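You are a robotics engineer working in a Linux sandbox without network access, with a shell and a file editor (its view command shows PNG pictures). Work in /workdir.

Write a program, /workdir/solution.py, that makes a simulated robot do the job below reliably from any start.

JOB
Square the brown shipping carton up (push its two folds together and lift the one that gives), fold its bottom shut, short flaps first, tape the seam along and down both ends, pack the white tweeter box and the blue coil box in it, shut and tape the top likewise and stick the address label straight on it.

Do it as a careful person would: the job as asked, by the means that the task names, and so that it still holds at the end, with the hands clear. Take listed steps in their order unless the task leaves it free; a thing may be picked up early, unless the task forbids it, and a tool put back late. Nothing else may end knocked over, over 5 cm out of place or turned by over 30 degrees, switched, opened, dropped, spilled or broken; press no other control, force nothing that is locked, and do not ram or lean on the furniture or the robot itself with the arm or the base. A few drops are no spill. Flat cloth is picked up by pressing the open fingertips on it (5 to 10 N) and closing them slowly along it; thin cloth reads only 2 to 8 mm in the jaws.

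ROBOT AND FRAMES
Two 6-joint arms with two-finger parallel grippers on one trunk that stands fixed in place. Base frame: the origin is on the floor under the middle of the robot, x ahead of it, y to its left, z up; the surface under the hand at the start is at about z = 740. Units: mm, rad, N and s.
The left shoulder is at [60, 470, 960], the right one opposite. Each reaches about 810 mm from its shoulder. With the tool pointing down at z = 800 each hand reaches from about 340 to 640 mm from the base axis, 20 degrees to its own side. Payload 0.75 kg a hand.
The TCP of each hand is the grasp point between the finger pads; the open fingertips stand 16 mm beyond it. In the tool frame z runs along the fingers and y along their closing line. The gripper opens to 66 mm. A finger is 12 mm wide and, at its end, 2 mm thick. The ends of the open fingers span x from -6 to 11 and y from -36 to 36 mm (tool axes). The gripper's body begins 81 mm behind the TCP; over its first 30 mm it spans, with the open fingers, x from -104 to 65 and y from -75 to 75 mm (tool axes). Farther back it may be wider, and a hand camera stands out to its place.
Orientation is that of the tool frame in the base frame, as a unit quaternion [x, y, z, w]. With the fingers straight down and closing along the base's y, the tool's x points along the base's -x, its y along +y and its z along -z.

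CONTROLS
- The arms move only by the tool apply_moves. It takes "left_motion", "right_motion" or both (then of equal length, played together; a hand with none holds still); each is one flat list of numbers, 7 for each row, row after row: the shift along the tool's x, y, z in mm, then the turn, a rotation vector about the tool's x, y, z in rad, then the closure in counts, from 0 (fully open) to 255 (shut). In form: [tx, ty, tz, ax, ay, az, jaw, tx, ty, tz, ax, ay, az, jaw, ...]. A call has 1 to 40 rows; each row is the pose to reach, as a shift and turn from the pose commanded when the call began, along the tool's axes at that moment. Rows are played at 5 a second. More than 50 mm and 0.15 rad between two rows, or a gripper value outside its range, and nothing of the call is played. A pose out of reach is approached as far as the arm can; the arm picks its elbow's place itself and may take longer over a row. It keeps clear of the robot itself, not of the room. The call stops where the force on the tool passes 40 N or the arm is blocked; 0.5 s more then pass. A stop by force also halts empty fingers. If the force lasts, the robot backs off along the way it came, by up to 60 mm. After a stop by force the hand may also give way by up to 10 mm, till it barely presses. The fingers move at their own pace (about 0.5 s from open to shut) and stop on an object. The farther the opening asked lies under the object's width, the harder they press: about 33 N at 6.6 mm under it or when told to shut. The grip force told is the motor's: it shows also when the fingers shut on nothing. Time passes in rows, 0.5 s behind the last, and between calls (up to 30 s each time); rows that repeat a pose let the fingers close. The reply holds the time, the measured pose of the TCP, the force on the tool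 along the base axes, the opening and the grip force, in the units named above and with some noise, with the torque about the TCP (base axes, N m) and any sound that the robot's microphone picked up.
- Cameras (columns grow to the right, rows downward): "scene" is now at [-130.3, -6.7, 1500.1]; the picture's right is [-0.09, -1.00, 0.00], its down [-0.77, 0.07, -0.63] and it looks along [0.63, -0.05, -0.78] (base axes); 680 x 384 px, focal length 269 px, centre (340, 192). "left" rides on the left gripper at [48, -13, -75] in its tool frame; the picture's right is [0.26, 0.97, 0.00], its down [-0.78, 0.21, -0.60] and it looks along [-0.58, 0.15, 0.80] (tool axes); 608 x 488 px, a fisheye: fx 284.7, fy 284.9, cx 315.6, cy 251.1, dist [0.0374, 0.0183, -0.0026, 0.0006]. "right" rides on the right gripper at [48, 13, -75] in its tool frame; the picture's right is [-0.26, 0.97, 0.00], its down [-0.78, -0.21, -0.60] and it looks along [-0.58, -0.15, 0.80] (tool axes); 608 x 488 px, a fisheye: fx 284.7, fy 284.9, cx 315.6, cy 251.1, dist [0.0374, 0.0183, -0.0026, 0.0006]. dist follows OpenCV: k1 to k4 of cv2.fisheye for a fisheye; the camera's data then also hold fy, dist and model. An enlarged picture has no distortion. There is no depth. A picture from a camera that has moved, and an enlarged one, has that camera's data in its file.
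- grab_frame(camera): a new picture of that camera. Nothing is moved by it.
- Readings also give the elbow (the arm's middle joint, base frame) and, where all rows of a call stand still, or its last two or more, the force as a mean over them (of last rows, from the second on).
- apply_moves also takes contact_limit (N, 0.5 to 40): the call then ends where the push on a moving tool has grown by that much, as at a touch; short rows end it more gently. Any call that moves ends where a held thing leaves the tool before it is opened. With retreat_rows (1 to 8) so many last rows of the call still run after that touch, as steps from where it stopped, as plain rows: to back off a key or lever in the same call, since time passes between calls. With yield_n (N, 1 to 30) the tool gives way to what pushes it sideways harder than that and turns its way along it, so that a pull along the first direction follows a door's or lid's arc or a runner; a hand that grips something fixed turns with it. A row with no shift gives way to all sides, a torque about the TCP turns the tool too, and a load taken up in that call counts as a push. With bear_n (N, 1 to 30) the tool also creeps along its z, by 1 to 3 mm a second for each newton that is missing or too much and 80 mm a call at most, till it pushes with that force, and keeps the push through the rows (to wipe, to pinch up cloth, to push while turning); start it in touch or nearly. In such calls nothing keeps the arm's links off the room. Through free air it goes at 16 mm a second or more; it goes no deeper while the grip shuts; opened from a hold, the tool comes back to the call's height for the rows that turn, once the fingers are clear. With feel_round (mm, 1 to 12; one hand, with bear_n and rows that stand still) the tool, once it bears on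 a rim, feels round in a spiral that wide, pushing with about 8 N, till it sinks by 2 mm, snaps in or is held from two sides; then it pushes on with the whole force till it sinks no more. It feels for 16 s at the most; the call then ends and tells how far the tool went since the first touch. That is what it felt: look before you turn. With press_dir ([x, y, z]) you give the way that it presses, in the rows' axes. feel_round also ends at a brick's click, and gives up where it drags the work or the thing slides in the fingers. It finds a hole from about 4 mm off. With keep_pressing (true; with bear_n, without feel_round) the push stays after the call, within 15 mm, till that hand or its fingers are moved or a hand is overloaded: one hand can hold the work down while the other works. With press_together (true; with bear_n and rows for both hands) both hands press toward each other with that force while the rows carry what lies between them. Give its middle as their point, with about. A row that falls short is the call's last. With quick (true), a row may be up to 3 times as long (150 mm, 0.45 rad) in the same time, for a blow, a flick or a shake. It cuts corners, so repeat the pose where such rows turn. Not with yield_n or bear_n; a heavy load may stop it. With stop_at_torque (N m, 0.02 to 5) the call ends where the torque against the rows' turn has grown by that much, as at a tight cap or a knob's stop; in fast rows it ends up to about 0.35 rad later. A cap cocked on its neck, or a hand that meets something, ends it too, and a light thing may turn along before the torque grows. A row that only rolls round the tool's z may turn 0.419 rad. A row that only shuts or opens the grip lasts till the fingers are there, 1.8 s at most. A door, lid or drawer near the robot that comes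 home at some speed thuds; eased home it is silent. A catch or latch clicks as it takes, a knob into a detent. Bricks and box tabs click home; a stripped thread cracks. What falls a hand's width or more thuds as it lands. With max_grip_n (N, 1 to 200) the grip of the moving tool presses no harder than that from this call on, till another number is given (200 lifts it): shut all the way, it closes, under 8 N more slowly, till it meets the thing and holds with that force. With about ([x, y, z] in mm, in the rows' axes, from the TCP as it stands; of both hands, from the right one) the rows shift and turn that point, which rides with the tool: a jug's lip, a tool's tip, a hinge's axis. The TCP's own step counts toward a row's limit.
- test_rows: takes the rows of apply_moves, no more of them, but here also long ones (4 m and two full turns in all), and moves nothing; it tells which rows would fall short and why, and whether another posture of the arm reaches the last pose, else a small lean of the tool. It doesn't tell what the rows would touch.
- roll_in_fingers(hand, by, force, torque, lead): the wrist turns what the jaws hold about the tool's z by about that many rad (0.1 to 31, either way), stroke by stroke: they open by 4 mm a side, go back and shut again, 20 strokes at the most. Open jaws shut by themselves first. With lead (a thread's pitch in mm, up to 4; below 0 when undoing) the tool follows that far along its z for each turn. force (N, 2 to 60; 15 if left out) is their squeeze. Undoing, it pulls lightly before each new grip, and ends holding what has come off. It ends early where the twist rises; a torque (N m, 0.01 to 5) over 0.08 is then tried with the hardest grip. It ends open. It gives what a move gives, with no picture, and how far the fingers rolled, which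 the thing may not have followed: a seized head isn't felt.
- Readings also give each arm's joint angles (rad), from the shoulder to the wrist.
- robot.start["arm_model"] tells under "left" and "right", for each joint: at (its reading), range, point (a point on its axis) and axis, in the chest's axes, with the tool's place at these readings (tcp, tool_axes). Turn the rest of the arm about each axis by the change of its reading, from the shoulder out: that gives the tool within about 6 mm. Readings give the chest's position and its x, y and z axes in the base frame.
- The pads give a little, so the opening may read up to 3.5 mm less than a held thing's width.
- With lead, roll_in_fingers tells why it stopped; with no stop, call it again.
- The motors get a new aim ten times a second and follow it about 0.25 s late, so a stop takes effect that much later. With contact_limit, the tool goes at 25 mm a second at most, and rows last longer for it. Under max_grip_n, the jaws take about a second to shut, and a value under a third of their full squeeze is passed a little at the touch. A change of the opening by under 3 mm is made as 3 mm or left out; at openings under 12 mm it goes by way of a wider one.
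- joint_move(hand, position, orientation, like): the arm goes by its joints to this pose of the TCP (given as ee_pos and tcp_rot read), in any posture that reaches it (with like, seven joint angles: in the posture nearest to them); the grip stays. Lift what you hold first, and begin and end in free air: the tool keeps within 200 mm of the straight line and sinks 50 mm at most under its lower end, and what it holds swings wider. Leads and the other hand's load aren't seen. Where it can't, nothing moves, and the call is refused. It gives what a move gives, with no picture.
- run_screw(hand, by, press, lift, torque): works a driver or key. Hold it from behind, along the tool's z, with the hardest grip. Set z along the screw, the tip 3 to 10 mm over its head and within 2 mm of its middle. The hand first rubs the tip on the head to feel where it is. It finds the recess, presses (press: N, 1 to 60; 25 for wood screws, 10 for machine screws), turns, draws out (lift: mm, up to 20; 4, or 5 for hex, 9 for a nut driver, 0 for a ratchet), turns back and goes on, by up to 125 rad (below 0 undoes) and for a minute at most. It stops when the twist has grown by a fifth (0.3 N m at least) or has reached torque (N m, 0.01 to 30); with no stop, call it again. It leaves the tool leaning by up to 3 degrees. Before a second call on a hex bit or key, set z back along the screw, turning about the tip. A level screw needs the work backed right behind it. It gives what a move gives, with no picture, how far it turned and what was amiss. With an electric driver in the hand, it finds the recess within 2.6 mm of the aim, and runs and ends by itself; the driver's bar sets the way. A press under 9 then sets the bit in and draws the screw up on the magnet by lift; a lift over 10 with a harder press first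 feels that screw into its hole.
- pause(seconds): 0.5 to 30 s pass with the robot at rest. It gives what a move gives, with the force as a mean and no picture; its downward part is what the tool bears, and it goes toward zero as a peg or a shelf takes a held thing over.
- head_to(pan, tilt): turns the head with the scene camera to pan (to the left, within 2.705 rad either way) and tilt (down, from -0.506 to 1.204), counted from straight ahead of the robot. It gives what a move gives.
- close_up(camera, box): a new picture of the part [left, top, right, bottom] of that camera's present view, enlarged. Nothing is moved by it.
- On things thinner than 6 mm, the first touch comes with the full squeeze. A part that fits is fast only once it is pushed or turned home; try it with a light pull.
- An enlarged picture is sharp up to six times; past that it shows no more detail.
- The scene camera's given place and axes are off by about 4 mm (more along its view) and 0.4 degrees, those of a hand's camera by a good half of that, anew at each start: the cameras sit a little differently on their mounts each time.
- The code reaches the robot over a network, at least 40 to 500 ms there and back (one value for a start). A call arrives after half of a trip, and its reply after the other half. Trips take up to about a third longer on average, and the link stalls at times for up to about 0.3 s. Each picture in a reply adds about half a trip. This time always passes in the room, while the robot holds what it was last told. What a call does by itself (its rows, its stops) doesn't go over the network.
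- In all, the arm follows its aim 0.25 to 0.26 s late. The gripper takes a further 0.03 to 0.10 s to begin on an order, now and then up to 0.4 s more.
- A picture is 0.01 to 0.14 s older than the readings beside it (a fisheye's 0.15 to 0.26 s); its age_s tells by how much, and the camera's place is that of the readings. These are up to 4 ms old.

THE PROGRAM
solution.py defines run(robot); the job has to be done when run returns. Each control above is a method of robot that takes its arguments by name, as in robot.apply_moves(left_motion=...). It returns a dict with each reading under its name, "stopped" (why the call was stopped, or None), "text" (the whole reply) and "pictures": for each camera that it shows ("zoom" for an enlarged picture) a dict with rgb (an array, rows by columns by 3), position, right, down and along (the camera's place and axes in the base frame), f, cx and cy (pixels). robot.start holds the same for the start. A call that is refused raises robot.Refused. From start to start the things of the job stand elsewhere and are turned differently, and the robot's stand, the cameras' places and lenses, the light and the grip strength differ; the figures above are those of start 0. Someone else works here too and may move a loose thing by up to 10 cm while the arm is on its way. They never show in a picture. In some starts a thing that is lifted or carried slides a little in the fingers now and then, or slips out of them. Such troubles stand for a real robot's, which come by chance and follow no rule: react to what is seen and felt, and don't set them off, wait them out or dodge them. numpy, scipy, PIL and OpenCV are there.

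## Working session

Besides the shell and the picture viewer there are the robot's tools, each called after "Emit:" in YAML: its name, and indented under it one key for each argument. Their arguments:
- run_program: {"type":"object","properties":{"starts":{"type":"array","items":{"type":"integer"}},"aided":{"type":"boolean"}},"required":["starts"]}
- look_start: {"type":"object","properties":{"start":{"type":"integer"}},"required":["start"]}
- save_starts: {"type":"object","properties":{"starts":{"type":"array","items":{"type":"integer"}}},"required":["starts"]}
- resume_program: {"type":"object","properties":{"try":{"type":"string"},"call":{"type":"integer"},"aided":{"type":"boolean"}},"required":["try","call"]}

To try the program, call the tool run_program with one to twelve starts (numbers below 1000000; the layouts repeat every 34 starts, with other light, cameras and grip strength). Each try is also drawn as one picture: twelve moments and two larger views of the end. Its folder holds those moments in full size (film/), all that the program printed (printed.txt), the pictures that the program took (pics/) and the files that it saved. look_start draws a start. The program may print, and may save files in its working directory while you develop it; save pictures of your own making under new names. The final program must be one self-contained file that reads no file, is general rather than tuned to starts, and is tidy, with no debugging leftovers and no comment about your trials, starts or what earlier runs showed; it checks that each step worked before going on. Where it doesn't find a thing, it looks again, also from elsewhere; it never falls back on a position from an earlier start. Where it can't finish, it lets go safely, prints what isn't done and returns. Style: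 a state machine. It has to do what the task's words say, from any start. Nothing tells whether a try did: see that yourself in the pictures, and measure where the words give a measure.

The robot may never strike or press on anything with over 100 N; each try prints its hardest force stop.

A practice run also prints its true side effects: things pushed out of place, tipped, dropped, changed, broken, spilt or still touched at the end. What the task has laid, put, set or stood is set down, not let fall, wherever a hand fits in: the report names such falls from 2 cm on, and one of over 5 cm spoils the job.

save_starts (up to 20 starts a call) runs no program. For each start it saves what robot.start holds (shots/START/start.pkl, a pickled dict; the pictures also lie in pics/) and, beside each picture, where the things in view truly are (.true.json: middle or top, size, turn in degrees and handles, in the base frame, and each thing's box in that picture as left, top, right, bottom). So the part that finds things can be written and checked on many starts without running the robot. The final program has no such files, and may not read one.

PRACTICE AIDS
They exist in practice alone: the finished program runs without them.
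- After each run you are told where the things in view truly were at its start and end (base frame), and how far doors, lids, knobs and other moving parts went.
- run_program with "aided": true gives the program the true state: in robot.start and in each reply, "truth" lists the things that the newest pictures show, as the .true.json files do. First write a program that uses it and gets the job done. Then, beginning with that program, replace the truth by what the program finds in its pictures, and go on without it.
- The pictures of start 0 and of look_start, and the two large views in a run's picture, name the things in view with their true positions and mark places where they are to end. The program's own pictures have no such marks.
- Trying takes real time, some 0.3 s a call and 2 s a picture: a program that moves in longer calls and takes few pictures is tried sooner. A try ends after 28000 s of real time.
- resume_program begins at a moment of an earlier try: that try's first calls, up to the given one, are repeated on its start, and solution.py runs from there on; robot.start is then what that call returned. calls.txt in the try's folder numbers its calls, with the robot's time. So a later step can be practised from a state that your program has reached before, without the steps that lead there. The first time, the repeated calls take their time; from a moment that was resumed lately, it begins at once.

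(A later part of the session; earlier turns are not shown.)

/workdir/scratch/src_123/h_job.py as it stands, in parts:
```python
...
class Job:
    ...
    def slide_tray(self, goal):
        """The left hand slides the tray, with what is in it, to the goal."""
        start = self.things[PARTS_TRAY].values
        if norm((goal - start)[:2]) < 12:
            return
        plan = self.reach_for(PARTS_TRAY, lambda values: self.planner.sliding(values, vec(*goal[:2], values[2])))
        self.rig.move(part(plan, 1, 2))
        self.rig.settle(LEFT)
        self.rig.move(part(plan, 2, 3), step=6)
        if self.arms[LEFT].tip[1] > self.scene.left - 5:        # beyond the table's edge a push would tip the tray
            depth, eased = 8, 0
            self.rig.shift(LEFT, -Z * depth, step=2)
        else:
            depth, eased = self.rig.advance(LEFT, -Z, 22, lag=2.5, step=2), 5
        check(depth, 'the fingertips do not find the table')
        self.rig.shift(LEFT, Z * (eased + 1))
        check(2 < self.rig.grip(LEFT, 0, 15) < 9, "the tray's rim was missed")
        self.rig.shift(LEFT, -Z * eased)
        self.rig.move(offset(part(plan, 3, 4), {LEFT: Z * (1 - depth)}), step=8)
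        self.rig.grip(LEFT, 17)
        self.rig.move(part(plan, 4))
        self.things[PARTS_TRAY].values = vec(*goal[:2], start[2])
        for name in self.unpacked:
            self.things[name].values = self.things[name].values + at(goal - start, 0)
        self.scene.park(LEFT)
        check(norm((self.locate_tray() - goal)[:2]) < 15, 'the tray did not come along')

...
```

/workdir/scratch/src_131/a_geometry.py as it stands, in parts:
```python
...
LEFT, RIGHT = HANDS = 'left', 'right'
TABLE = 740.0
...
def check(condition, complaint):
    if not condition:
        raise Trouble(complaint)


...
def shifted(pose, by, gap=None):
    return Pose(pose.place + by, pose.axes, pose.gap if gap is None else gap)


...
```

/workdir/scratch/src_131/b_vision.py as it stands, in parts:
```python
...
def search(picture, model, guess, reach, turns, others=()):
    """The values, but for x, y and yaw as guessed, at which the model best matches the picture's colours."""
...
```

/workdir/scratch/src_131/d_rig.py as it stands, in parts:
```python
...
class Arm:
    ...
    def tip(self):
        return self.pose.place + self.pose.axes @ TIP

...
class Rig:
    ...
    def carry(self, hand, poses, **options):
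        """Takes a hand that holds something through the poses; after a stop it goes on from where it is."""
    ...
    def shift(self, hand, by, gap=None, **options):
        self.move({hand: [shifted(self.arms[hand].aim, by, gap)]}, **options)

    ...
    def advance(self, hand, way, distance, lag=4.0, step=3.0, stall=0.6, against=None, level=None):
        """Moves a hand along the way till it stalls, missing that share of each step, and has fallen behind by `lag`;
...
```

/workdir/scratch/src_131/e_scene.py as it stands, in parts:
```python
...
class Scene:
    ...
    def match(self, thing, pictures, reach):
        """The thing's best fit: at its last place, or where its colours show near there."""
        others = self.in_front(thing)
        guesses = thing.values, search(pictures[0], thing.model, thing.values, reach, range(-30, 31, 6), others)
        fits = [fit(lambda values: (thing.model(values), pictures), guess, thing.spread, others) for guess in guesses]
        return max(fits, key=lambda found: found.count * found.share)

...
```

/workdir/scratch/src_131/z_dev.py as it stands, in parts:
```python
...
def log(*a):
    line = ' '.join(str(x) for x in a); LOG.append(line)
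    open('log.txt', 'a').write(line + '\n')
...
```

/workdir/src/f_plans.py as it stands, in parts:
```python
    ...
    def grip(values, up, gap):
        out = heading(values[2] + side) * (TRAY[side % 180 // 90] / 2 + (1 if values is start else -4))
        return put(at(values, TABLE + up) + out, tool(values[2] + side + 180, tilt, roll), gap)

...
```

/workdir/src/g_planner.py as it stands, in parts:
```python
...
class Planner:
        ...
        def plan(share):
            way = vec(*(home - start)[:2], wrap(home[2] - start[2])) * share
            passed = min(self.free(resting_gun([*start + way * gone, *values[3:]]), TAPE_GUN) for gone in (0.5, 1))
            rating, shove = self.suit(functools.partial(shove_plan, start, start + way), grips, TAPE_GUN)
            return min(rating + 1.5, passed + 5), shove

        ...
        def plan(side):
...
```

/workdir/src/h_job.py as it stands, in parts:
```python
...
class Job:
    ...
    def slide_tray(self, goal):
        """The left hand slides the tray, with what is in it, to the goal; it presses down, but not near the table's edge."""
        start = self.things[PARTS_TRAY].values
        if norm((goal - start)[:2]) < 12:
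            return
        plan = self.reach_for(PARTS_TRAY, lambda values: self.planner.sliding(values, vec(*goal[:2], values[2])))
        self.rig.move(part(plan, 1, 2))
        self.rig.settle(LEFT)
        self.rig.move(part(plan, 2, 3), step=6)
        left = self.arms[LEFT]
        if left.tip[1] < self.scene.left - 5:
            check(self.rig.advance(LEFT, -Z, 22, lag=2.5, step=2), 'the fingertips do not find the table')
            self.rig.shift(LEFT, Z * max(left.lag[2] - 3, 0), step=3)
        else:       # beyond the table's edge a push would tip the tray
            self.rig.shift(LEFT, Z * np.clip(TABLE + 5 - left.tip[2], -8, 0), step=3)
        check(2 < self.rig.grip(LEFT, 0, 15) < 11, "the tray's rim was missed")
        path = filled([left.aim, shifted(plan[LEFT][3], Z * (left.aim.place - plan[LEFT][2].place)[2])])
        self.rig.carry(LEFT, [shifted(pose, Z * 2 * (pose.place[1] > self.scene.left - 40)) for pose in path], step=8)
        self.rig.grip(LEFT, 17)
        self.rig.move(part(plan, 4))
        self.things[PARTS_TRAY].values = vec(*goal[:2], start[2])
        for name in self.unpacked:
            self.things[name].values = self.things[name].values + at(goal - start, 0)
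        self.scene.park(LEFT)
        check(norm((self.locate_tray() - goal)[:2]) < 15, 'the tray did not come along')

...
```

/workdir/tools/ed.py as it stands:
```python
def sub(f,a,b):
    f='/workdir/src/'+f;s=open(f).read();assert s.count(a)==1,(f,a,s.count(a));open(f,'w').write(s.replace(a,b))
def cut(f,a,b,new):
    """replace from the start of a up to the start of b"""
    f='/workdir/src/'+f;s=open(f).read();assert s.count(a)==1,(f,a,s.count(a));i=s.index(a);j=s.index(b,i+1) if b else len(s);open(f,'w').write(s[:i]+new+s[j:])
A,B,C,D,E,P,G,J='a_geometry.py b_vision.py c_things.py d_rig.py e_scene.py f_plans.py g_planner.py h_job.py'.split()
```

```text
truly, parts that move: brown shipping carton left bottom flap turns from 90 (shut) to 0 (open) degrees: 0 at the start, 0 to 159.7 on the way, 89.7 at the end; brown shipping carton front bottom flap turns from 90 (shut) to 0 (open) degrees: 0 at the start, 0 to 90.3 on the way, 90 at the end; brown shipping carton left wall turns from 90 (shut) to 0 (open) degrees: 2 at the start, 2 to 135 on the way, 89.6 at the end; brown shipping carton back bottom flap turns from 90 (shut) to 0 (open) degrees: 0 at the start, -34.8 to 90.3 on the way, 90 at the end; brown shipping carton back wall turns from 90 (shut) to 0 (open) degrees: 178 at the start, 45 to 178 on the way, 90.4 at the end; brown shipping carton left top flap turns from 90 (shut) to 0 (open) degrees: 0 at the start, 0 to 156.9 on the way, 90 at the end; brown shipping carton front top flap turns from 90 (shut) to 0 (open) degrees: 0 at the start, -2.1 to 90.4 on the way, 90.2 at the end; brown shipping carton back top flap turns from 90 (shut) to 0 (open) degrees: 0 at the start, -30.8 to 90.4 on the way, 90.3 at the end
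survey 0 | make_room 61 | lay_out 88 | push_open 103 | raise_fold 137 | overbend 139 | stand_up 161 | fold_short 190 | fold_long 225 | hold_flaps 243 | take_gun 262 | tape 275 | check_tape 300 | hold_flaps 303 | take_gun 383 | tape 396 | check_tape 421 | lay_over 424 | stand_up2 448 | pack2 476 | pack2 514 | fold_short2 532 | fold_long2 589 | hold_flaps2 608 | take_gun2 632 | tape2 645 | check_tape2 670 | hold_flaps2 673 | take_gun2 769 | tape2 781 | check_tape2 806 | take_label2 809 | lay_label2 849 | press_label2 874 | tidy_up2 903 | The job is done.
calls 918

start 261: the program ran to its end; ended at 1841 s after 836 calls; force stops 0; side effects: none; picture: runs/135_start261/film.png
truly, at the start (base frame, mm): brown shipping carton middle [374.0, -306.0, 742.0], turned -80.0 degrees; white tweeter box middle [300.0, -64.0, 769.0], turned 1.0 degrees; brown shipping carton inside top [330.0, -313.0, 818.0], turned -80.0 degrees; blue coil box middle [390.0, -60.0, 765.0], turned 5.0 degrees; address label middle [527.0, 36.0, 815.0], turned -88.0 degrees; orange parts tray middle [345.0, -62.0, 746.0], turned 3.0 degrees; brown shipping carton back bottom flap middle [311.0, -469.0, 751.0], turned to 0.0 degrees (shut 90.0, open 0.0); brown shipping carton back wall middle [399.0, -454.0, 751.0], turned to 178.0 degrees (shut 90.0, open 0.0); brown shipping carton left bottom flap middle [284.0, -285.0, 748.0], turned to 0.0 degrees (shut 90.0, open 0.0); brown shipping carton left wall middle [368.0, -271.0, 748.0], turned to 2.0 degrees (shut 90.0, open 0.0); brown shipping carton front bottom flap middle [286.0, -321.0, 742.0], turned to 0.0 degrees (shut 90.0, open 0.0); brown shipping carton back top flap middle [487.0, -439.0, 751.0],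 turned to 0.0 degrees (shut 90.0, open 0.0); label feeder middle [553.0, 37.0, 777.0], turned -88.0 degrees; brown shipping carton left top flap middle [452.0, -257.0, 748.0], turned to 0.0 degrees (shut 90.0, open 0.0); brown shipping carton front top flap middle [462.0, -291.0, 742.0], turned to 0.0 degrees (shut 90.0, open 0.0); red tape gun middle [483.0, -671.0, 769.0], turned 10.0 degrees
truly, at the end (base frame, mm): brown shipping carton middle [438.0, -238.0, 792.0], turned -89.0 degrees; address label middle [338.0, -242.0, 845.0], turned 180.0 degrees; red tape gun middle [485.0, -668.0, 769.0], turned 11.0 degrees; orange parts tray middle [349.0, -57.0, 746.0], turned 1.0 degrees; lid middle [-130.0, -730.0, 973.0], turned 90.0 degrees
truly, parts that move: brown shipping carton back bottom flap turns from 90 (shut) to 0 (open) degrees: 0 at the start, -30.3 to 90.3 on the way, 90 at the end; brown shipping carton back wall turns from 90 (shut) to 0 (open) degrees: 178 at the start, 45 to 178 on the way, 90.3 at the end; brown shipping carton left bottom flap turns from 90 (shut) to 0 (open) degrees: 0 at the start, 0 to 156 on the way, 89.7 at the end; brown shipping carton left wall turns from 90 (shut) to 0 (open) degrees: 2 at the start, 2 to 135 on the way, 89.7 at the end; brown shipping carton front bottom flap turns from 90 (shut) to 0 (open) degrees: 0 at the start, 0 to 90.4 on the way, 90 at the end; brown shipping carton back top flap turns from 90 (shut) to 0 (open) degrees: 0 at the start, -30.8 to 90.3 on the way, 90.3 at the end; brown shipping carton left top flap turns from 90 (shut) to 0 (open) degrees: 0 at the start, 0 to 157.6 on the way, 90 at the end; brown shipping carton front top flap turns from 90 (shut) to 0 (open) degrees: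 0 at the start, -1.7 to 90.3 on the way, 90.1 at the end
survey 0 | make_room 61 | lay_out 85 | push_open 100 | raise_fold 135 | overbend 137 | stand_up 160 | fold_short 188 | fold_long 204 | hold_flaps 225 | take_gun 248 | tape 261 | check_tape 286 | hold_flaps 289 | take_gun 371 | tape 384 | check_tape 409 | lay_over 412 | stand_up2 436 | pack2 464 | pack2 484 | fold_short2 502 | fold_long2 540 | hold_flaps2 559 | take_gun2 584 | tape2 597 | check_tape2 622 | hold_flaps2 625 | take_gun2 707 | tape2 720 | check_tape2 745 | take_label2 748 | lay_label2 763 | press_label2 789 | tidy_up2 817 | The job is done.
calls 836

start 264: the program ran to its end; ended at 1938 s after 891 calls; force stops 0; side effects: none; picture: runs/135_start264/film.png
truly, at the start (base frame, mm): brown shipping carton middle [393.0, -358.0, 742.0], turned -110.0 degrees; white tweeter box middle [338.0, -11.0, 769.0], turned -75.0 degrees; brown shipping carton inside top [352.0, -343.0, 818.0], turned -110.0 degrees; blue coil box middle [364.0, -97.0, 765.0], turned -71.0 degrees; address label middle [519.0, 7.0, 815.0], turned -86.0 degrees; orange parts tray middle [351.0, -54.0, 746.0], turned -73.0 degrees; brown shipping carton left bottom flap middle [326.0, -296.0, 748.0], turned to 0.0 degrees (shut 90.0, open 0.0); label feeder middle [545.0, 9.0, 777.0], turned -86.0 degrees; brown shipping carton back wall middle [341.0, -499.0, 751.0], turned to 178.0 degrees (shut 90.0, open 0.0); brown shipping carton back bottom flap middle [258.0, -468.0, 751.0], turned to 0.0 degrees (shut 90.0, open 0.0); brown shipping carton front bottom flap middle [310.0, -327.0, 742.0], turned to 0.0 degrees (shut 90.0, open 0.0); brown shipping carton back top flap middle [424.0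, -530.0, 751.0], turned to 0.0 degrees (shut 90.0, open 0.0); brown shipping carton left wall middle [406.0, -326.0, 748.0], turned to 2.0 degrees (shut 90.0, open 0.0); brown shipping carton front top flap middle [477.0, -389.0, 742.0], turned to 0.0 degrees (shut 90.0, open 0.0); brown shipping carton left top flap middle [485.0, -355.0, 748.0], turned to 0.0 degrees (shut 90.0, open 0.0); red tape gun middle [482.0, -689.0, 769.0], turned -1.0 degrees
truly, at the end (base frame, mm): brown shipping carton middle [408.0, -290.0, 792.0], turned -98.0 degrees; address label middle [308.0, -280.0, 845.0], turned 171.0 degrees; red tape gun middle [481.0, -686.0, 769.0], turned -1.0 degrees; orange parts tray middle [356.0, -53.0, 746.0], turned -72.0 degrees; lid middle [-130.0, -730.0, 973.0], turned 90.0 degrees; brown shipping carton right wall middle [317.0, -392.0, 792.0], turned to 89.3 degrees (shut 90.0, open 0.0); brown shipping carton right top flap middle [322.0, -354.0, 839.0], turned to 90.0 degrees (shut 90.0, open 0.0)
truly, parts that move: brown shipping carton left bottom flap turns from 90 (shut) to 0 (open) degrees: 0 at the start, 0 to 159.4 on the way, 89.7 at the end; brown shipping carton back wall turns from 90 (shut) to 0 (open) degrees: 178 at the start, 45 to 178 on the way, 90.7 at the end; brown shipping carton back bottom flap turns from 90 (shut) to 0 (open) degrees: 0 at the start, -22 to 90.3 on the way, 90 at the end; brown shipping carton front bottom flap turns from 90 (shut) to 0 (open) degrees: 0 at the start, 0 to 90.3 on the way, 90 at the end; brown shipping carton back top flap turns from 90 (shut) to 0 (open) degrees: 0 at the start, -31 to 90.3 on the way, 90.3 at the end; brown shipping carton left wall turns from 90 (shut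) to 0 (open) degrees: 2 at the start, 2 to 135 on the way, 89.3 at the end; brown shipping carton front top flap turns from 90 (shut) to 0 (open) degrees: 0 at the start, -1.5 to 90.3 on the way, 90 at the end; brown shipping carton left top flap turns from 90 (shut) to 0 (open) degrees: 0 at the start, 0 to 159 on the way, 90 at the end
survey 0 | make_room 61 | lay_out 87 | push_open 104 | raise_fold 143 | overbend 145 | stand_up 163 | fold_short 189 | fold_long 205 | hold_flaps 221 | take_gun 242 | tape 255 | check_tape 280 | hold_flaps 283 | take_gun 366 | tape 379 | check_tape 404 | lay_over 407 | stand_up2 432 | pack2 459 | pack2 494 | fold_short2 511 | fold_long2 548 | hold_flaps2 569 | take_gun2 593 | tape2 606 | check_tape2 631 | hold_flaps2 634 | take_gun2 736 | tape2 749 | check_tape2 774 | take_label2 777 | lay_label2 814 | press_label2 842 | tidy_up2 872 | The job is done.
calls 891

start 267: the program ran to its end; ended at 1988 s after 938 calls; force stops 0; side effects: none; picture: runs/135_start267/film.png
truly, at the start (base frame, mm): white tweeter box middle [371.0, -20.0, 769.0], turned -93.0 degrees; brown shipping carton inside top [414.0, -288.0, 818.0], turned -96.0 degrees; blue coil box middle [370.0, -110.0, 765.0], turned -89.0 degrees; address label middle [510.0, 5.0, 815.0], turned -82.0 degrees; brown shipping carton back bottom flap middle [356.0, -433.0, 751.0], turned to 0.0 degrees (shut 90.0, open 0.0); brown shipping carton front bottom flap middle [370.0, -284.0, 742.0], turned to 0.0 degrees (shut 90.0, open 0.0); brown shipping carton left bottom flap middle [377.0, -249.0, 748.0], turned to 0.0 degrees (shut 90.0, open 0.0); brown shipping carton back wall middle [444.0, -441.0, 751.0], turned to 178.0 degrees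 (shut 90.0, open 0.0); orange parts tray middle [370.0, -65.0, 746.0], turned -91.0 degrees; brown shipping carton left wall middle [462.0, -257.0, 748.0], turned to 2.0 degrees (shut 90.0, open 0.0); brown shipping carton back top flap middle [533.0, -450.0, 751.0], turned to 0.0 degrees (shut 90.0, open 0.0); brown shipping carton front top flap middle [547.0, -301.0, 742.0], turned to 0.0 degrees (shut 90.0, open 0.0); brown shipping carton left top flap middle [546.0, -265.0, 748.0], turned to 0.0 degrees (shut 90.0, open 0.0); label feeder middle [536.0, 8.0, 777.0], turned -82.0 degrees; red tape gun middle [455.0, -667.0, 769.0], turned -7.0 degrees
truly, at the end (base frame, mm): brown shipping carton middle [401.0, -271.0, 792.0], turned -93.0 degrees; address label middle [299.0, -261.0, 845.0], turned 177.0 degrees; red tape gun middle [460.0, -670.0, 769.0], turned -8.0 degrees; lid middle [-130.0, -730.0, 973.0], turned 90.0 degrees; orange parts tray middle [369.0, -60.0, 746.0], turned -93.0 degrees
truly, parts that move: brown shipping carton back bottom flap turns from 90 (shut) to 0 (open) degrees: 0 at the start, -30.3 to 90.3 on the way, 90 at the end; brown shipping carton front bottom flap turns from 90 (shut) to 0 (open) degrees: 0 at the start, 0 to 90.3 on the way, 90 at the end; brown shipping carton left bottom flap turns from 90 (shut) to 0 (open) degrees: 0 at the start, 0 to 157.3 on the way, 89.7 at the end; brown shipping carton back wall turns from 90 (shut) to 0 (open) degrees: 178 at the start, 45 to 178 on the way, 90 at the end; brown shipping carton left wall turns from 90 (shut) to 0 (open) degrees: 2 at the start, 2 to 135 on the way, 90 at the end; brown shipping carton back top flap turns from 90 (shut) to 0 (open) degrees: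 0 at the start, -31 to 90.3 on the way, 90.3 at the end; brown shipping carton front top flap turns from 90 (shut) to 0 (open) degrees: 0 at the start, -2.4 to 90.4 on the way, 90 at the end; brown shipping carton left top flap turns from 90 (shut) to 0 (open) degrees: 0 at the start, 0 to 157.8 on the way, 90 at the end
survey 0 | make_room 67 | lay_out 96 | push_open 141 | raise_fold 173 | overbend 175 | stand_up 197 | fold_short 222 | fold_long 238 | hold_flaps 256 | take_gun 277 | tape 289 | check_tape 314 | hold_flaps 317 | take_gun 399 | tape 410 | check_tape 435 | lay_over 438 | stand_up2 462 | pack2 491 | pack2 529 | fold_short2 547 | fold_long2 605 | hold_flaps2 622 | take_gun2 645 | tape2 658 | check_tape2 683 | hold_flaps2 686 | take_gun2 786 | tape2 799 | check_tape2 824 | take_label2 827 | lay_label2 865 | press_label2 891 | tidy_up2 923 | The job is done.
calls 938
```

```bash
cd /workdir; f() { awk -v a="$2" -v n="$3" '$0 ~ a {on=1} on && c<n {print; c++}' runs/135_start$1/log.txt | grep -v "see .* \(white\|blue\|carton\)" | cut -c1-100; }; f 229 "STATE fold_short2 507" 22;  f 229 "STATE fold_short2 542" 16; echo; f 222 "STATE fold_short2 535" 18; echo; f 257 "STATE make_room 61" 16;  f 257 "STATE make_room 87" 16 | tail -7
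```

```text
STATE fold_short2 507 t=1207
  see 509 tray 304,32,-91 1.00/76 
  see 510 tray 305,32,-91 0.99/70 
  m 511 l 305,127,831 lag -2,-2,1 g26 F1,-2,5
  see 513 tray 305,32,-91 1.00/128 
  m 514 l 306,127,765 lag -0,-2,0 g26 F2,-2,6
  m 515 l 305,127,765 lag -1,-1,-0 g26 F1,-2,2
  m 516 l 305,128,764 lag -1,-1,-1 g26 F0,-0,2
  m 517 l 305,131,764 lag -2,2,-1 g26 F-4,4,2
  m 518 l 306,129,752 lag -1,0,0 g26 F-2,1,6
  adv 526 16 l 307,128,741 lag 0,-0,5 F-8,12,18
  m 527 l 306,128,741 lag -0,-0,3 g27 F1,1,8
  m 528 l 307,128,742 lag 0,-0,4 g26 F1,2,4
  m 529 l 306,128,742 lag -1,0,-0 g38 F7,-9,-4
  m 530 l 306,141,796 lag -1,2,-5 g38 F7,-10,-8
  m 531 l 240,231,1022 lag -0,1,-2 g38 F2,0,-8
  m 534 r 301,-737,1041 lag 1,3,-3 g66 F-8,10,-7
STATE find_carton2 535 t=1259
  m 536 l 239,233,1025 lag -1,3,1 g38 F-7,8,-6
  m 537 r 297,-737,1051 lag -3,3,7 g66 F-9,9,-6
STATE fold_short2 542 t=0
  see 544 tray 305,33,-91 0.97/68 
  see 545 tray 305,33,-91 0.99/68 
  m 546 l 305,134,827 lag -2,5,-3 g27 F-4,3,3
  see 548 tray 305,33,-91 0.99/124 
  m 549 l 307,131,766 lag 0,2,1 g27 F4,-2,5
  m 550 l 307,131,764 lag 0,2,-1 g27 F-9,10,2
  m 551 l 306,129,764 lag -1,0,-1 g27 F-6,10,3
  m 552 l 307,129,752 lag 0,0,-0 g27 F-7,9,4
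  adv 559 14 l 307,128,742 lag 0,-1,4 F-5,10,14
  m 560 l 307,128,742 lag -0,-0,3 g27 F-5,8,5
  m 561 l 307,128,742 lag 0,-0,4 g26 F0,4,7
  m 562 l 305,129,742 lag -2,0,-0 g38 F-2,1,-6
  m 563 l 305,141,799 lag -2,2,-2 g38 F9,-10,-7
  m 564 l 240,233,1024 lag 0,3,-0 g38 F1,-0,-9

STATE fold_short2 535 t=1281
  see 537 tray 305,35,89 0.99/71 
  see 538 tray 305,35,89 0.93/71 
  m 539 l 307,130,830 lag 0,-1,0 g26 F-1,1,4
  see 541 tray 304,35,89 1.00/114 
  m 542 l 307,130,766 lag 1,-1,1 g26 F4,-2,5
  m 543 l 306,131,764 lag -0,-0,-1 g26 F4,-3,5
  m 544 l 305,132,750 lag -1,1,-2 g26 F2,-1,4
  adv 550 12 l 304,132,741 lag -2,1,1 F-7,11,14
  m 551 l 304,131,742 lag -2,0,2 g26 F-7,10,12
  m 552 l 304,131,742 lag -2,-1,2 g22 F-3,8,19
  m 553 l 304,131,741 lag -0,0,-1 g34 F2,-2,-2
  m 554 l 303,142,797 lag -1,1,-3 g34 F8,-11,-7
  m 555 l 241,231,1023 lag 1,1,-1 g34 F1,1,-8
  m 558 r 301,-735,1043 lag 1,5,-1 g66 F-8,9,-6
STATE find_carton2 559 t=1330
  m 560 l 237,232,1025 lag -3,2,1 g34 F-6,9,-5

STATE make_room 61 t=0
  see 62 tray 390,-20,-270 0.68/48 
  see 65 tray 390,-20,-270 0.78/52 
  m 66 l 395,78,832 lag 4,2,2 g27 F-10,10,4
  see 68 tray 390,-20,-270 0.77/83 
  m 69 l 394,80,766 lag 4,4,1 g27 F-1,-1,6
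  m 70 l 394,78,765 lag 4,2,-0 g27 F-11,11,4
  m 71 l 392,77,766 lag 2,1,1 g27 F-11,12,3
  m 72 l 391,76,765 lag 1,0,-0 g27 F4,-3,5
  m 73 l 391,76,753 lag 1,1,1 g27 F1,-1,5
  adv 78 10 l 390,77,746 lag 0,1,4 F-5,6,12
  m 79 l 390,76,746 lag -0,0,3 g27 F-7,7,-1
  m 80 l 391,73,748 lag 0,-3,5 g5 F-0,-1,0
  ! 81 stopped in row 10 (left hand): the held thing left the tool; the commanded pose is now the me
  m 97 l 392,113,765 lag 0,-1,0 g27 F-6,6,4
  m 98 l 391,112,753 lag -0,-2,1 g27 F-4,3,5
  adv 104 12 l 391,109,746 lag 0,-4,6 F-4,6,15
  m 105 l 393,109,751 lag 1,-4,7 g27 F2,-2,-8
  ! 106 stopped in row 4 (left hand): the held thing left the tool; the commanded pose is now the me
  m 106 l 395,109,756 lag 0,0,0 g0 F-4,3,0
  m 107 l 397,108,757 lag 2,-0,1 g12 F-2,1,-2
```

```bash
cd /workdir; python3 - <<'E'
import glob,re
for d in sorted(glob.glob('/workdir/runs/135_*')):
    L=[l.rstrip() for l in open(d+'/log.txt')]; out=[]
    for i,l in enumerate(L):
        m=re.match(r'  adv \d+ \S+ l (-?\d+),(-?\d+),(74\d) lag \S+,(-?\d+) F\S+,(-?\d+)',l)
        if m and re.search(r' g(26|27) ',L[i-1]) and len(out)<5:
            n=[re.search(r',(\d+) lag \S+,(-?\d+) g(\d+) F\S+,(-?\d+)',x) for x in L[i+1:i+3]]
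            out.append('[%s,%s z%s l%s F%s > %s]'%(*m.groups(),' '.join('z%s l%s g%s F%s'%x.groups() if x else '!' for x in n)))
    print(d[-3:],' '.join(out))
E
grep -n "def tray" -A6 src/c_things.py | tail -4; grep -n "TRAY_FLOOR\|^TRAY" src/c_things.py | head -3
```

```text
208 [325,58 z744 l8 F20 > z745 l4 g27 F-7 z746 l5 g5 F0]
222 [311,50 z745 l3 F10 > z745 l3 g28 F11 z744 l2 g7 F8] [304,132 z741 l1 F14 > z742 l2 g26 F12 z742 l2 g22 F19] [309,127 z745 l7 F14 > z744 l3 g27 F-3 z745 l4 g6 F0]
229 [309,-9 z745 l5 F11 > z745 l3 g27 F-3 z745 l3 g6 F-1] [307,128 z741 l5 F18 > z741 l3 g27 F8 z742 l4 g26 F4] [307,128 z742 l4 F14 > z742 l3 g27 F5 z742 l4 g26 F7] [308,128 z742 l4 F17 > z742 l3 g27 F3 z742 l3 g26 F3] [306,131 z743 l3 F12 > z742 l2 g26 F13 z743 l3 g23 F14]
242 [324,60 z744 l2 F12 > z744 l2 g27 F13 z744 l2 g6 F8]
243 [436,147 z744 l6 F12 > z743 l3 g27 F-0 z743 l3 g6 F1] [402,97 z744 l4 F12 > z744 l3 g27 F1 z744 l3 g6 F1]
247 [388,129 z745 l5 F14 > z746 l3 g27 F0 z745 l3 g6 F1] [351,99 z745 l5 F16 > z745 l3 g27 F6 z745 l3 g6 F2]
257 [390,77 z746 l4 F12 > z746 l3 g27 F-1 z748 l5 g5 F0] [391,109 z746 l6 F15 > z751 l7 g27 F-8 !] [392,112 z746 l4 F11 > z747 l4 g27 F-2 z747 l4 g5 F0] [373,104 z746 l2 F13 > z746 l2 g27 F13 z746 l2 g6 F8]
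258 [354,58 z744 l4 F13 > z745 l4 g27 F1 z746 l4 g5 F0] [356,147 z745 l7 F16 > z745 l3 g27 F-9 z745 l3 g6 F-3] [337,49 z745 l3 F11 > z745 l3 g27 F11 z744 l2 g6 F9] [330,152 z745 l3 F16 > z744 l2 g27 F16 z744 l2 g6 F11]
259 [324,91 z744 l4 F12 > z744 l3 g27 F-0 z746 l4 g6 F0] [312,142 z744 l2 F13 > z744 l2 g28 F15 z744 l2 g6 F9]
261 [337,9 z745 l4 F14 > z746 l3 g27 F4 z747 l4 g6 F6] [336,152 z746 l5 F16 > z746 l3 g27 F7 z745 l3 g6 F2]
264 [324,40 z745 l3 F12 > z745 l3 g28 F13 z745 l3 g6 F8] [286,151 z744 l2 F16 > z744 l2 g28 F17 z744 l2 g6 F12]
267 [371,30 z745 l9 F10 > z745 l3 g27 F-6 z747 l5 g5 F-0] [332,123 z745 l3 F13 > z745 l3 g27 F12 z744 l2 g6 F8]
70-    return placed(values, TABLE, [((0, 0, 8), prism(rim, 5), 'orange')])
71-
72-
73-def box(name, values, floor=TRAY_FLOOR):
11:TRAY, TRAY_FLOOR = (190.0, 140.0, 13.0), TABLE + 5
73:def box(name, values, floor=TRAY_FLOOR):
```

```bash
cd /workdir/tools; python3 - <<'E'
from ed import *
cut(J,"        if left.tip[1] < self.scene.left - 5:","        self.rig.grip(LEFT, 17)","""        if left.tip[1] < self.scene.left - 5:
            check(self.rig.advance(LEFT, -Z, 22, lag=2.5, step=2), 'the fingertips do not find the table')
        else:       # beyond the table's edge a push would tip the tray
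            self.rig.shift(LEFT, Z * np.clip(TABLE + 5 - left.tip[2], -8, 0), step=3)
        level = (left.aim.place - plan[LEFT][2].place)[2]
        for _ in range(3):
            if self.rig.grip(LEFT, 0, 15) < 11:
                break
            self.rig.shift(LEFT, Z * 2.5, plan[LEFT][2].gap)     # the outer finger may have caught on the table's edge
        check(2 < left.gap < 11, "the tray's rim was missed")
        self.rig.shift(LEFT, Z * (level - (left.aim.place - plan[LEFT][2].place)[2]) / 2, rest=1)
        self.rig.carry(LEFT, [shifted(plan[LEFT][3], Z * (left.aim.place - plan[LEFT][2].place)[2])], step=8)
""")
sub(J,"""        level = (left.aim.place - plan[LEFT][2].place)[2]
""","")
sub(J,"""        self.rig.shift(LEFT, Z * (level - (left.aim.place - plan[LEFT][2].place)[2]) / 2, rest=1)
""","")
sub(J,'"""The left hand slides the tray, with what is in it, to the goal; it presses down, but not near the table\'s edge."""','"""The left hand slides the tray, with what is in it, to the goal."""')
E
cd ..; sed -n '/def standing_spot/,/def lying_spot/p' src/g_planner.py | head -24; grep -n "def stands" -A6 src/g_planner.py;  awk '/STATE stand_up/{on=1} on&&c<22{print;c++}' runs/135_start208/log.txt | cut -c1-170; awk '/STATE hold_flaps 573/{on=1} on&&/see .* carton/{print}' runs/135_start242/log.txt | cut -c1-40 | awk '{print $4}' | cut -d, -f1-3 | uniq | head -20 | tr '\n' ' '
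```

```text
    def standing_spot(self, lying, on_flaps):
        """Where the lying carton is stood: at the next work's spot, or as near to that as the hand carries it."""
        wanted = vec(max(345, self.scene.front + 60), -290, -90)
        if on_flaps:
            wanted = choose(WORK_SPOTS, lambda spot: self.work_room(spot, True), 'fold and tape the carton')
        spots = [wanted] + nearest(grid(range(325, 400, 20), range(-290, -170, 20), [-90]), wanted)
        return choose(spots, lambda spot: least((self.stands(spot), self.raising(lying, spot, on_flaps)[0])), 'stand the carton up', 3)

    def stroke(self, start, goal, spots, model, planner):
        """Where the carton's next move ends: at the goal, else turned as far as can be, at a spot to go on from."""
        def ratings(begin, end):
            yield (end[0] - self.scene.front - 35) / 2
            for share in (1, 0.75, 0.5, 0.25):
                yield self.free(model(begin + (end - begin) * share), CARTON) * 2 + leeway
            yield planner(begin, end)[0]

        def rating(end):
            rated = least(ratings(start, end))
            if rated < 0 or end is goal:
                return rated + 2 * (rated > 0)
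            onward = goal if abs(goal[2] - end[2]) < 1 else end + Z * np.clip(goal[2] - end[2], -30, 30)
            return min(rated, max(least(ratings(end - Z * way * 3, onward)), 0.1)) / (1 if self.turned or end[2] != start[2] else 100)

        turning, leeway = abs(goal[2] - start[2]), max(0, 6 - self.free(model(start), CARTON) * 2)
145:    def stands(self, carton):
146-        """The room for the standing carton; it may overhang the table a little."""
147-        return min(self.free(body(carton), CARTON), (carton[0] - self.scene.front - 35) / 2)
148-
149-    def tray_room(self, start, goal):
150-        def ratings():
151-            yield min(self.scene.left - 36 - goal[1], skeleton(tray(goal))[:, 0].min() - self.scene.front + 45) / 2
STATE stand_up 246 t=0
  see 247 carton 313,-319,-100,93 0.98/103 bw=87 lw=93 rw=93 C 316,-318,742 y-100 t0 I 272,-311,818
  m 248 r 178,-290,964 lag -3,2,1 g66 F-0,11,-2
  see 250 carton 313,-320,-100,93 0.95/207 bw=87 lw=93 rw=93 C 316,-318,742 y-100 t0 I 272,-311,818
  m 251 r 174,-290,892 lag 0,1,-1 g66 F-1,3,8
  m 252 r 172,-290,890 lag -1,1,-3 g66 F-2,12,-6
  m 253 r 172,-291,892 lag -1,-0,-1 g66 F-4,11,-5
  m 254 r 226,-300,893 lag -1,0,0 g66 F-1,13,-6
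  m 255 r 224,-297,919 lag 1,2,4 g4 F2,-1,-8
  m 256 r 401,-280,1019 lag 0,-10,25 g3 F7,-1,23
  adv 260 12.063425065482221 r 404,-288,1006 lag 3,-17,24 F-5,-16,30
  m 261 r 401,-272,983 lag 1,-2,1 g30 F0,1,5
  m 262 r 400,-269,1061 lag -1,1,4 g30 F-13,-10,-8
  m 263 r 299,-742,1044 lag -1,-2,-0 g30 F11,-11,6
  see 264 carton 208,-233,-80,-5,1,-1,-2,93 0.25/43 bb=-15 bw=93 fb=-11 ft=2 lw=87 rw=87 C 194,-227,819 y-90 t39 I 207,-227,907
STATE find_carton 266 t=601
  m 267 l 237,233,1018 lag -2,2,-6 g0 F-7,11,-5
  m 268 r 298,-740,1047 lag -2,1,3 g30 F-10,9,-6
  see 270 carton 210,-227,-90,-6,-6,0,8,93 0.32/58 lw=87 rw=87 C 194,-227,819 y-90 t39 I 207,-227,907
  see 271 carton 262,-277,-44,93 0.35/49 lw=87 rw=87 C 194,-227,819 y-90 t39 I 207,-227,907
  see 272 carton 238,-239,-70,90,90,0,3,90 0.26/41 lw=87 rw=87 C 194,-227,819 y-90 t39 I 207,-227,907
  see 273 carton 257,-230,-90,90,90,53,53,90 0.49/52 lw=87 rw=87 C 194,-227,819 y-90 t39 I 207,-227,907
314,-217,-273 313,-216,-273 332,-218,-234 333,-218,-234 333,-246,-204 335,-248,-204 364,-246,-205 365,-247,-205 337,-245,-196 337,-246,-196 339,-249,-167 338,-249,-167 
```

View /workdir/runs/135_start208/film.png

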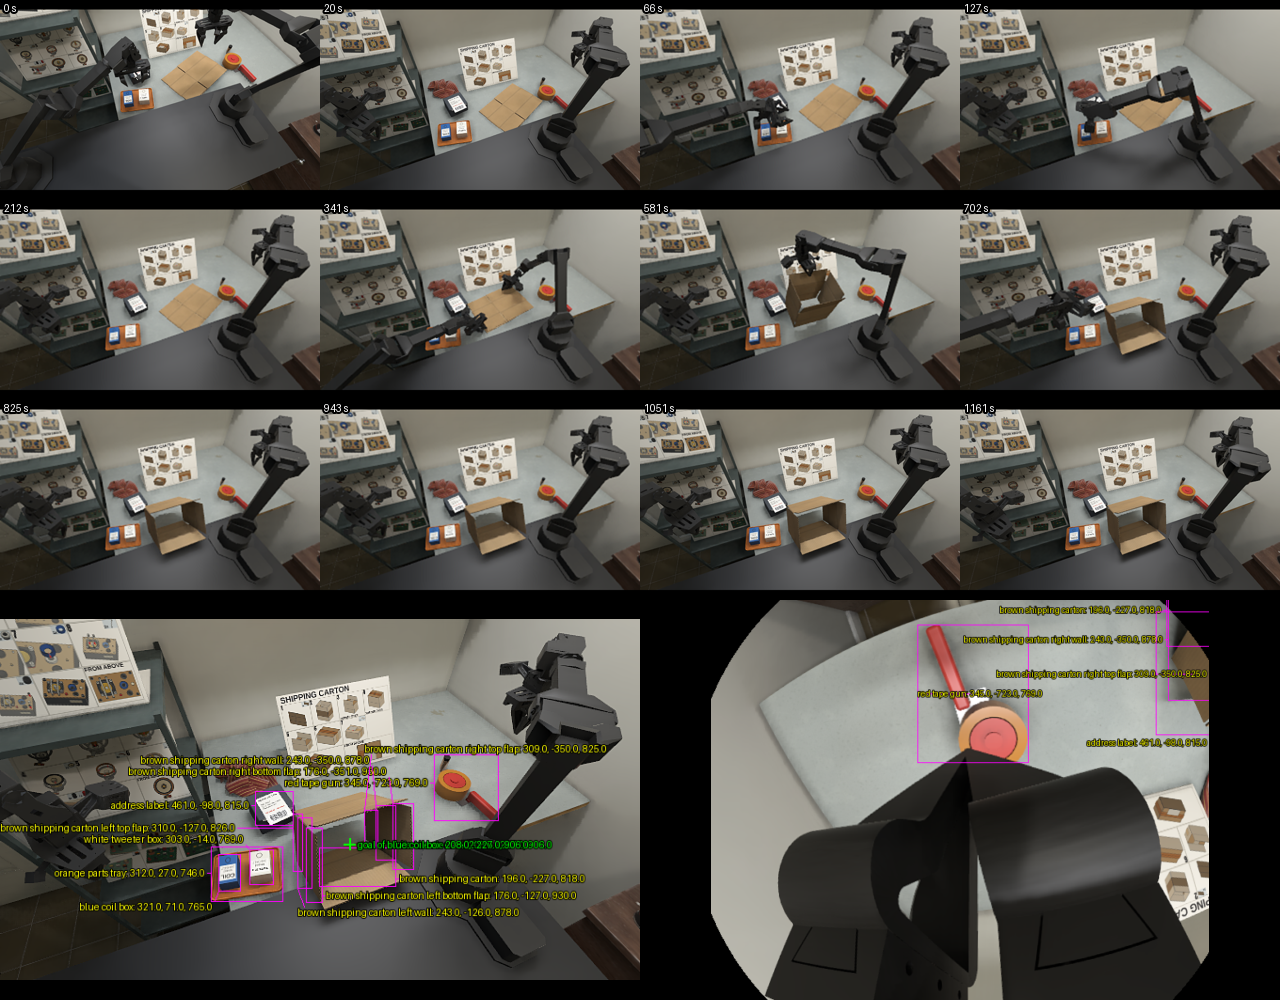

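```bash
cd /workdir; wc -l src/*.py; cat tools/build.py; cat tools/mockall.sh; cat x/b.py x/full.py
```

```text
   251 src/a_geometry.py
   277 src/b_vision.py
   107 src/c_things.py
   219 src/d_rig.py
   294 src/e_scene.py
   234 src/f_plans.py
   268 src/g_planner.py
   570 src/h_job.py
   156 src/z_dev.py
  2376 total
"""build.py -> final solution.py ; build.py x/EXP.py -> with the dev layer and an experiment appended"""
import sys,glob,py_compile
parts=sorted(glob.glob('/workdir/src/[a-y]_*.py'))
if len(sys.argv)>1: parts+=['/workdir/src/z_dev.py']+sys.argv[1:]
open('/workdir/solution.py','w').write(''.join(open(p).read() for p in parts))
py_compile.compile('/workdir/solution.py',doraise=True)
#!/bin/bash
# mockall.sh START... : only the failures
cd /workdir; for i in ${@:-$(seq 0 33)}; do echo $i; done | xargs -P 2 -I{} sh -c 'python3 tools/mock.py {} 2>&1 | tail -4 | tr "\n" " " | sed "s/.*| \([^|]*| [^|]*\)$/\1/; s/Not done.*mock/mock/" | cut -c1-200; echo' | grep . | sed 's/.*job is done.*mock \([0-9]*\) calls \([0-9]*\).*/ok\1(\2)/' | tr '\n' ' ' | sed 's/ \([a-z_2]* [0-9]* |\)/\n\1/g'; echo
DEV.update(tries=1)
DEV.update(tries=9)
```

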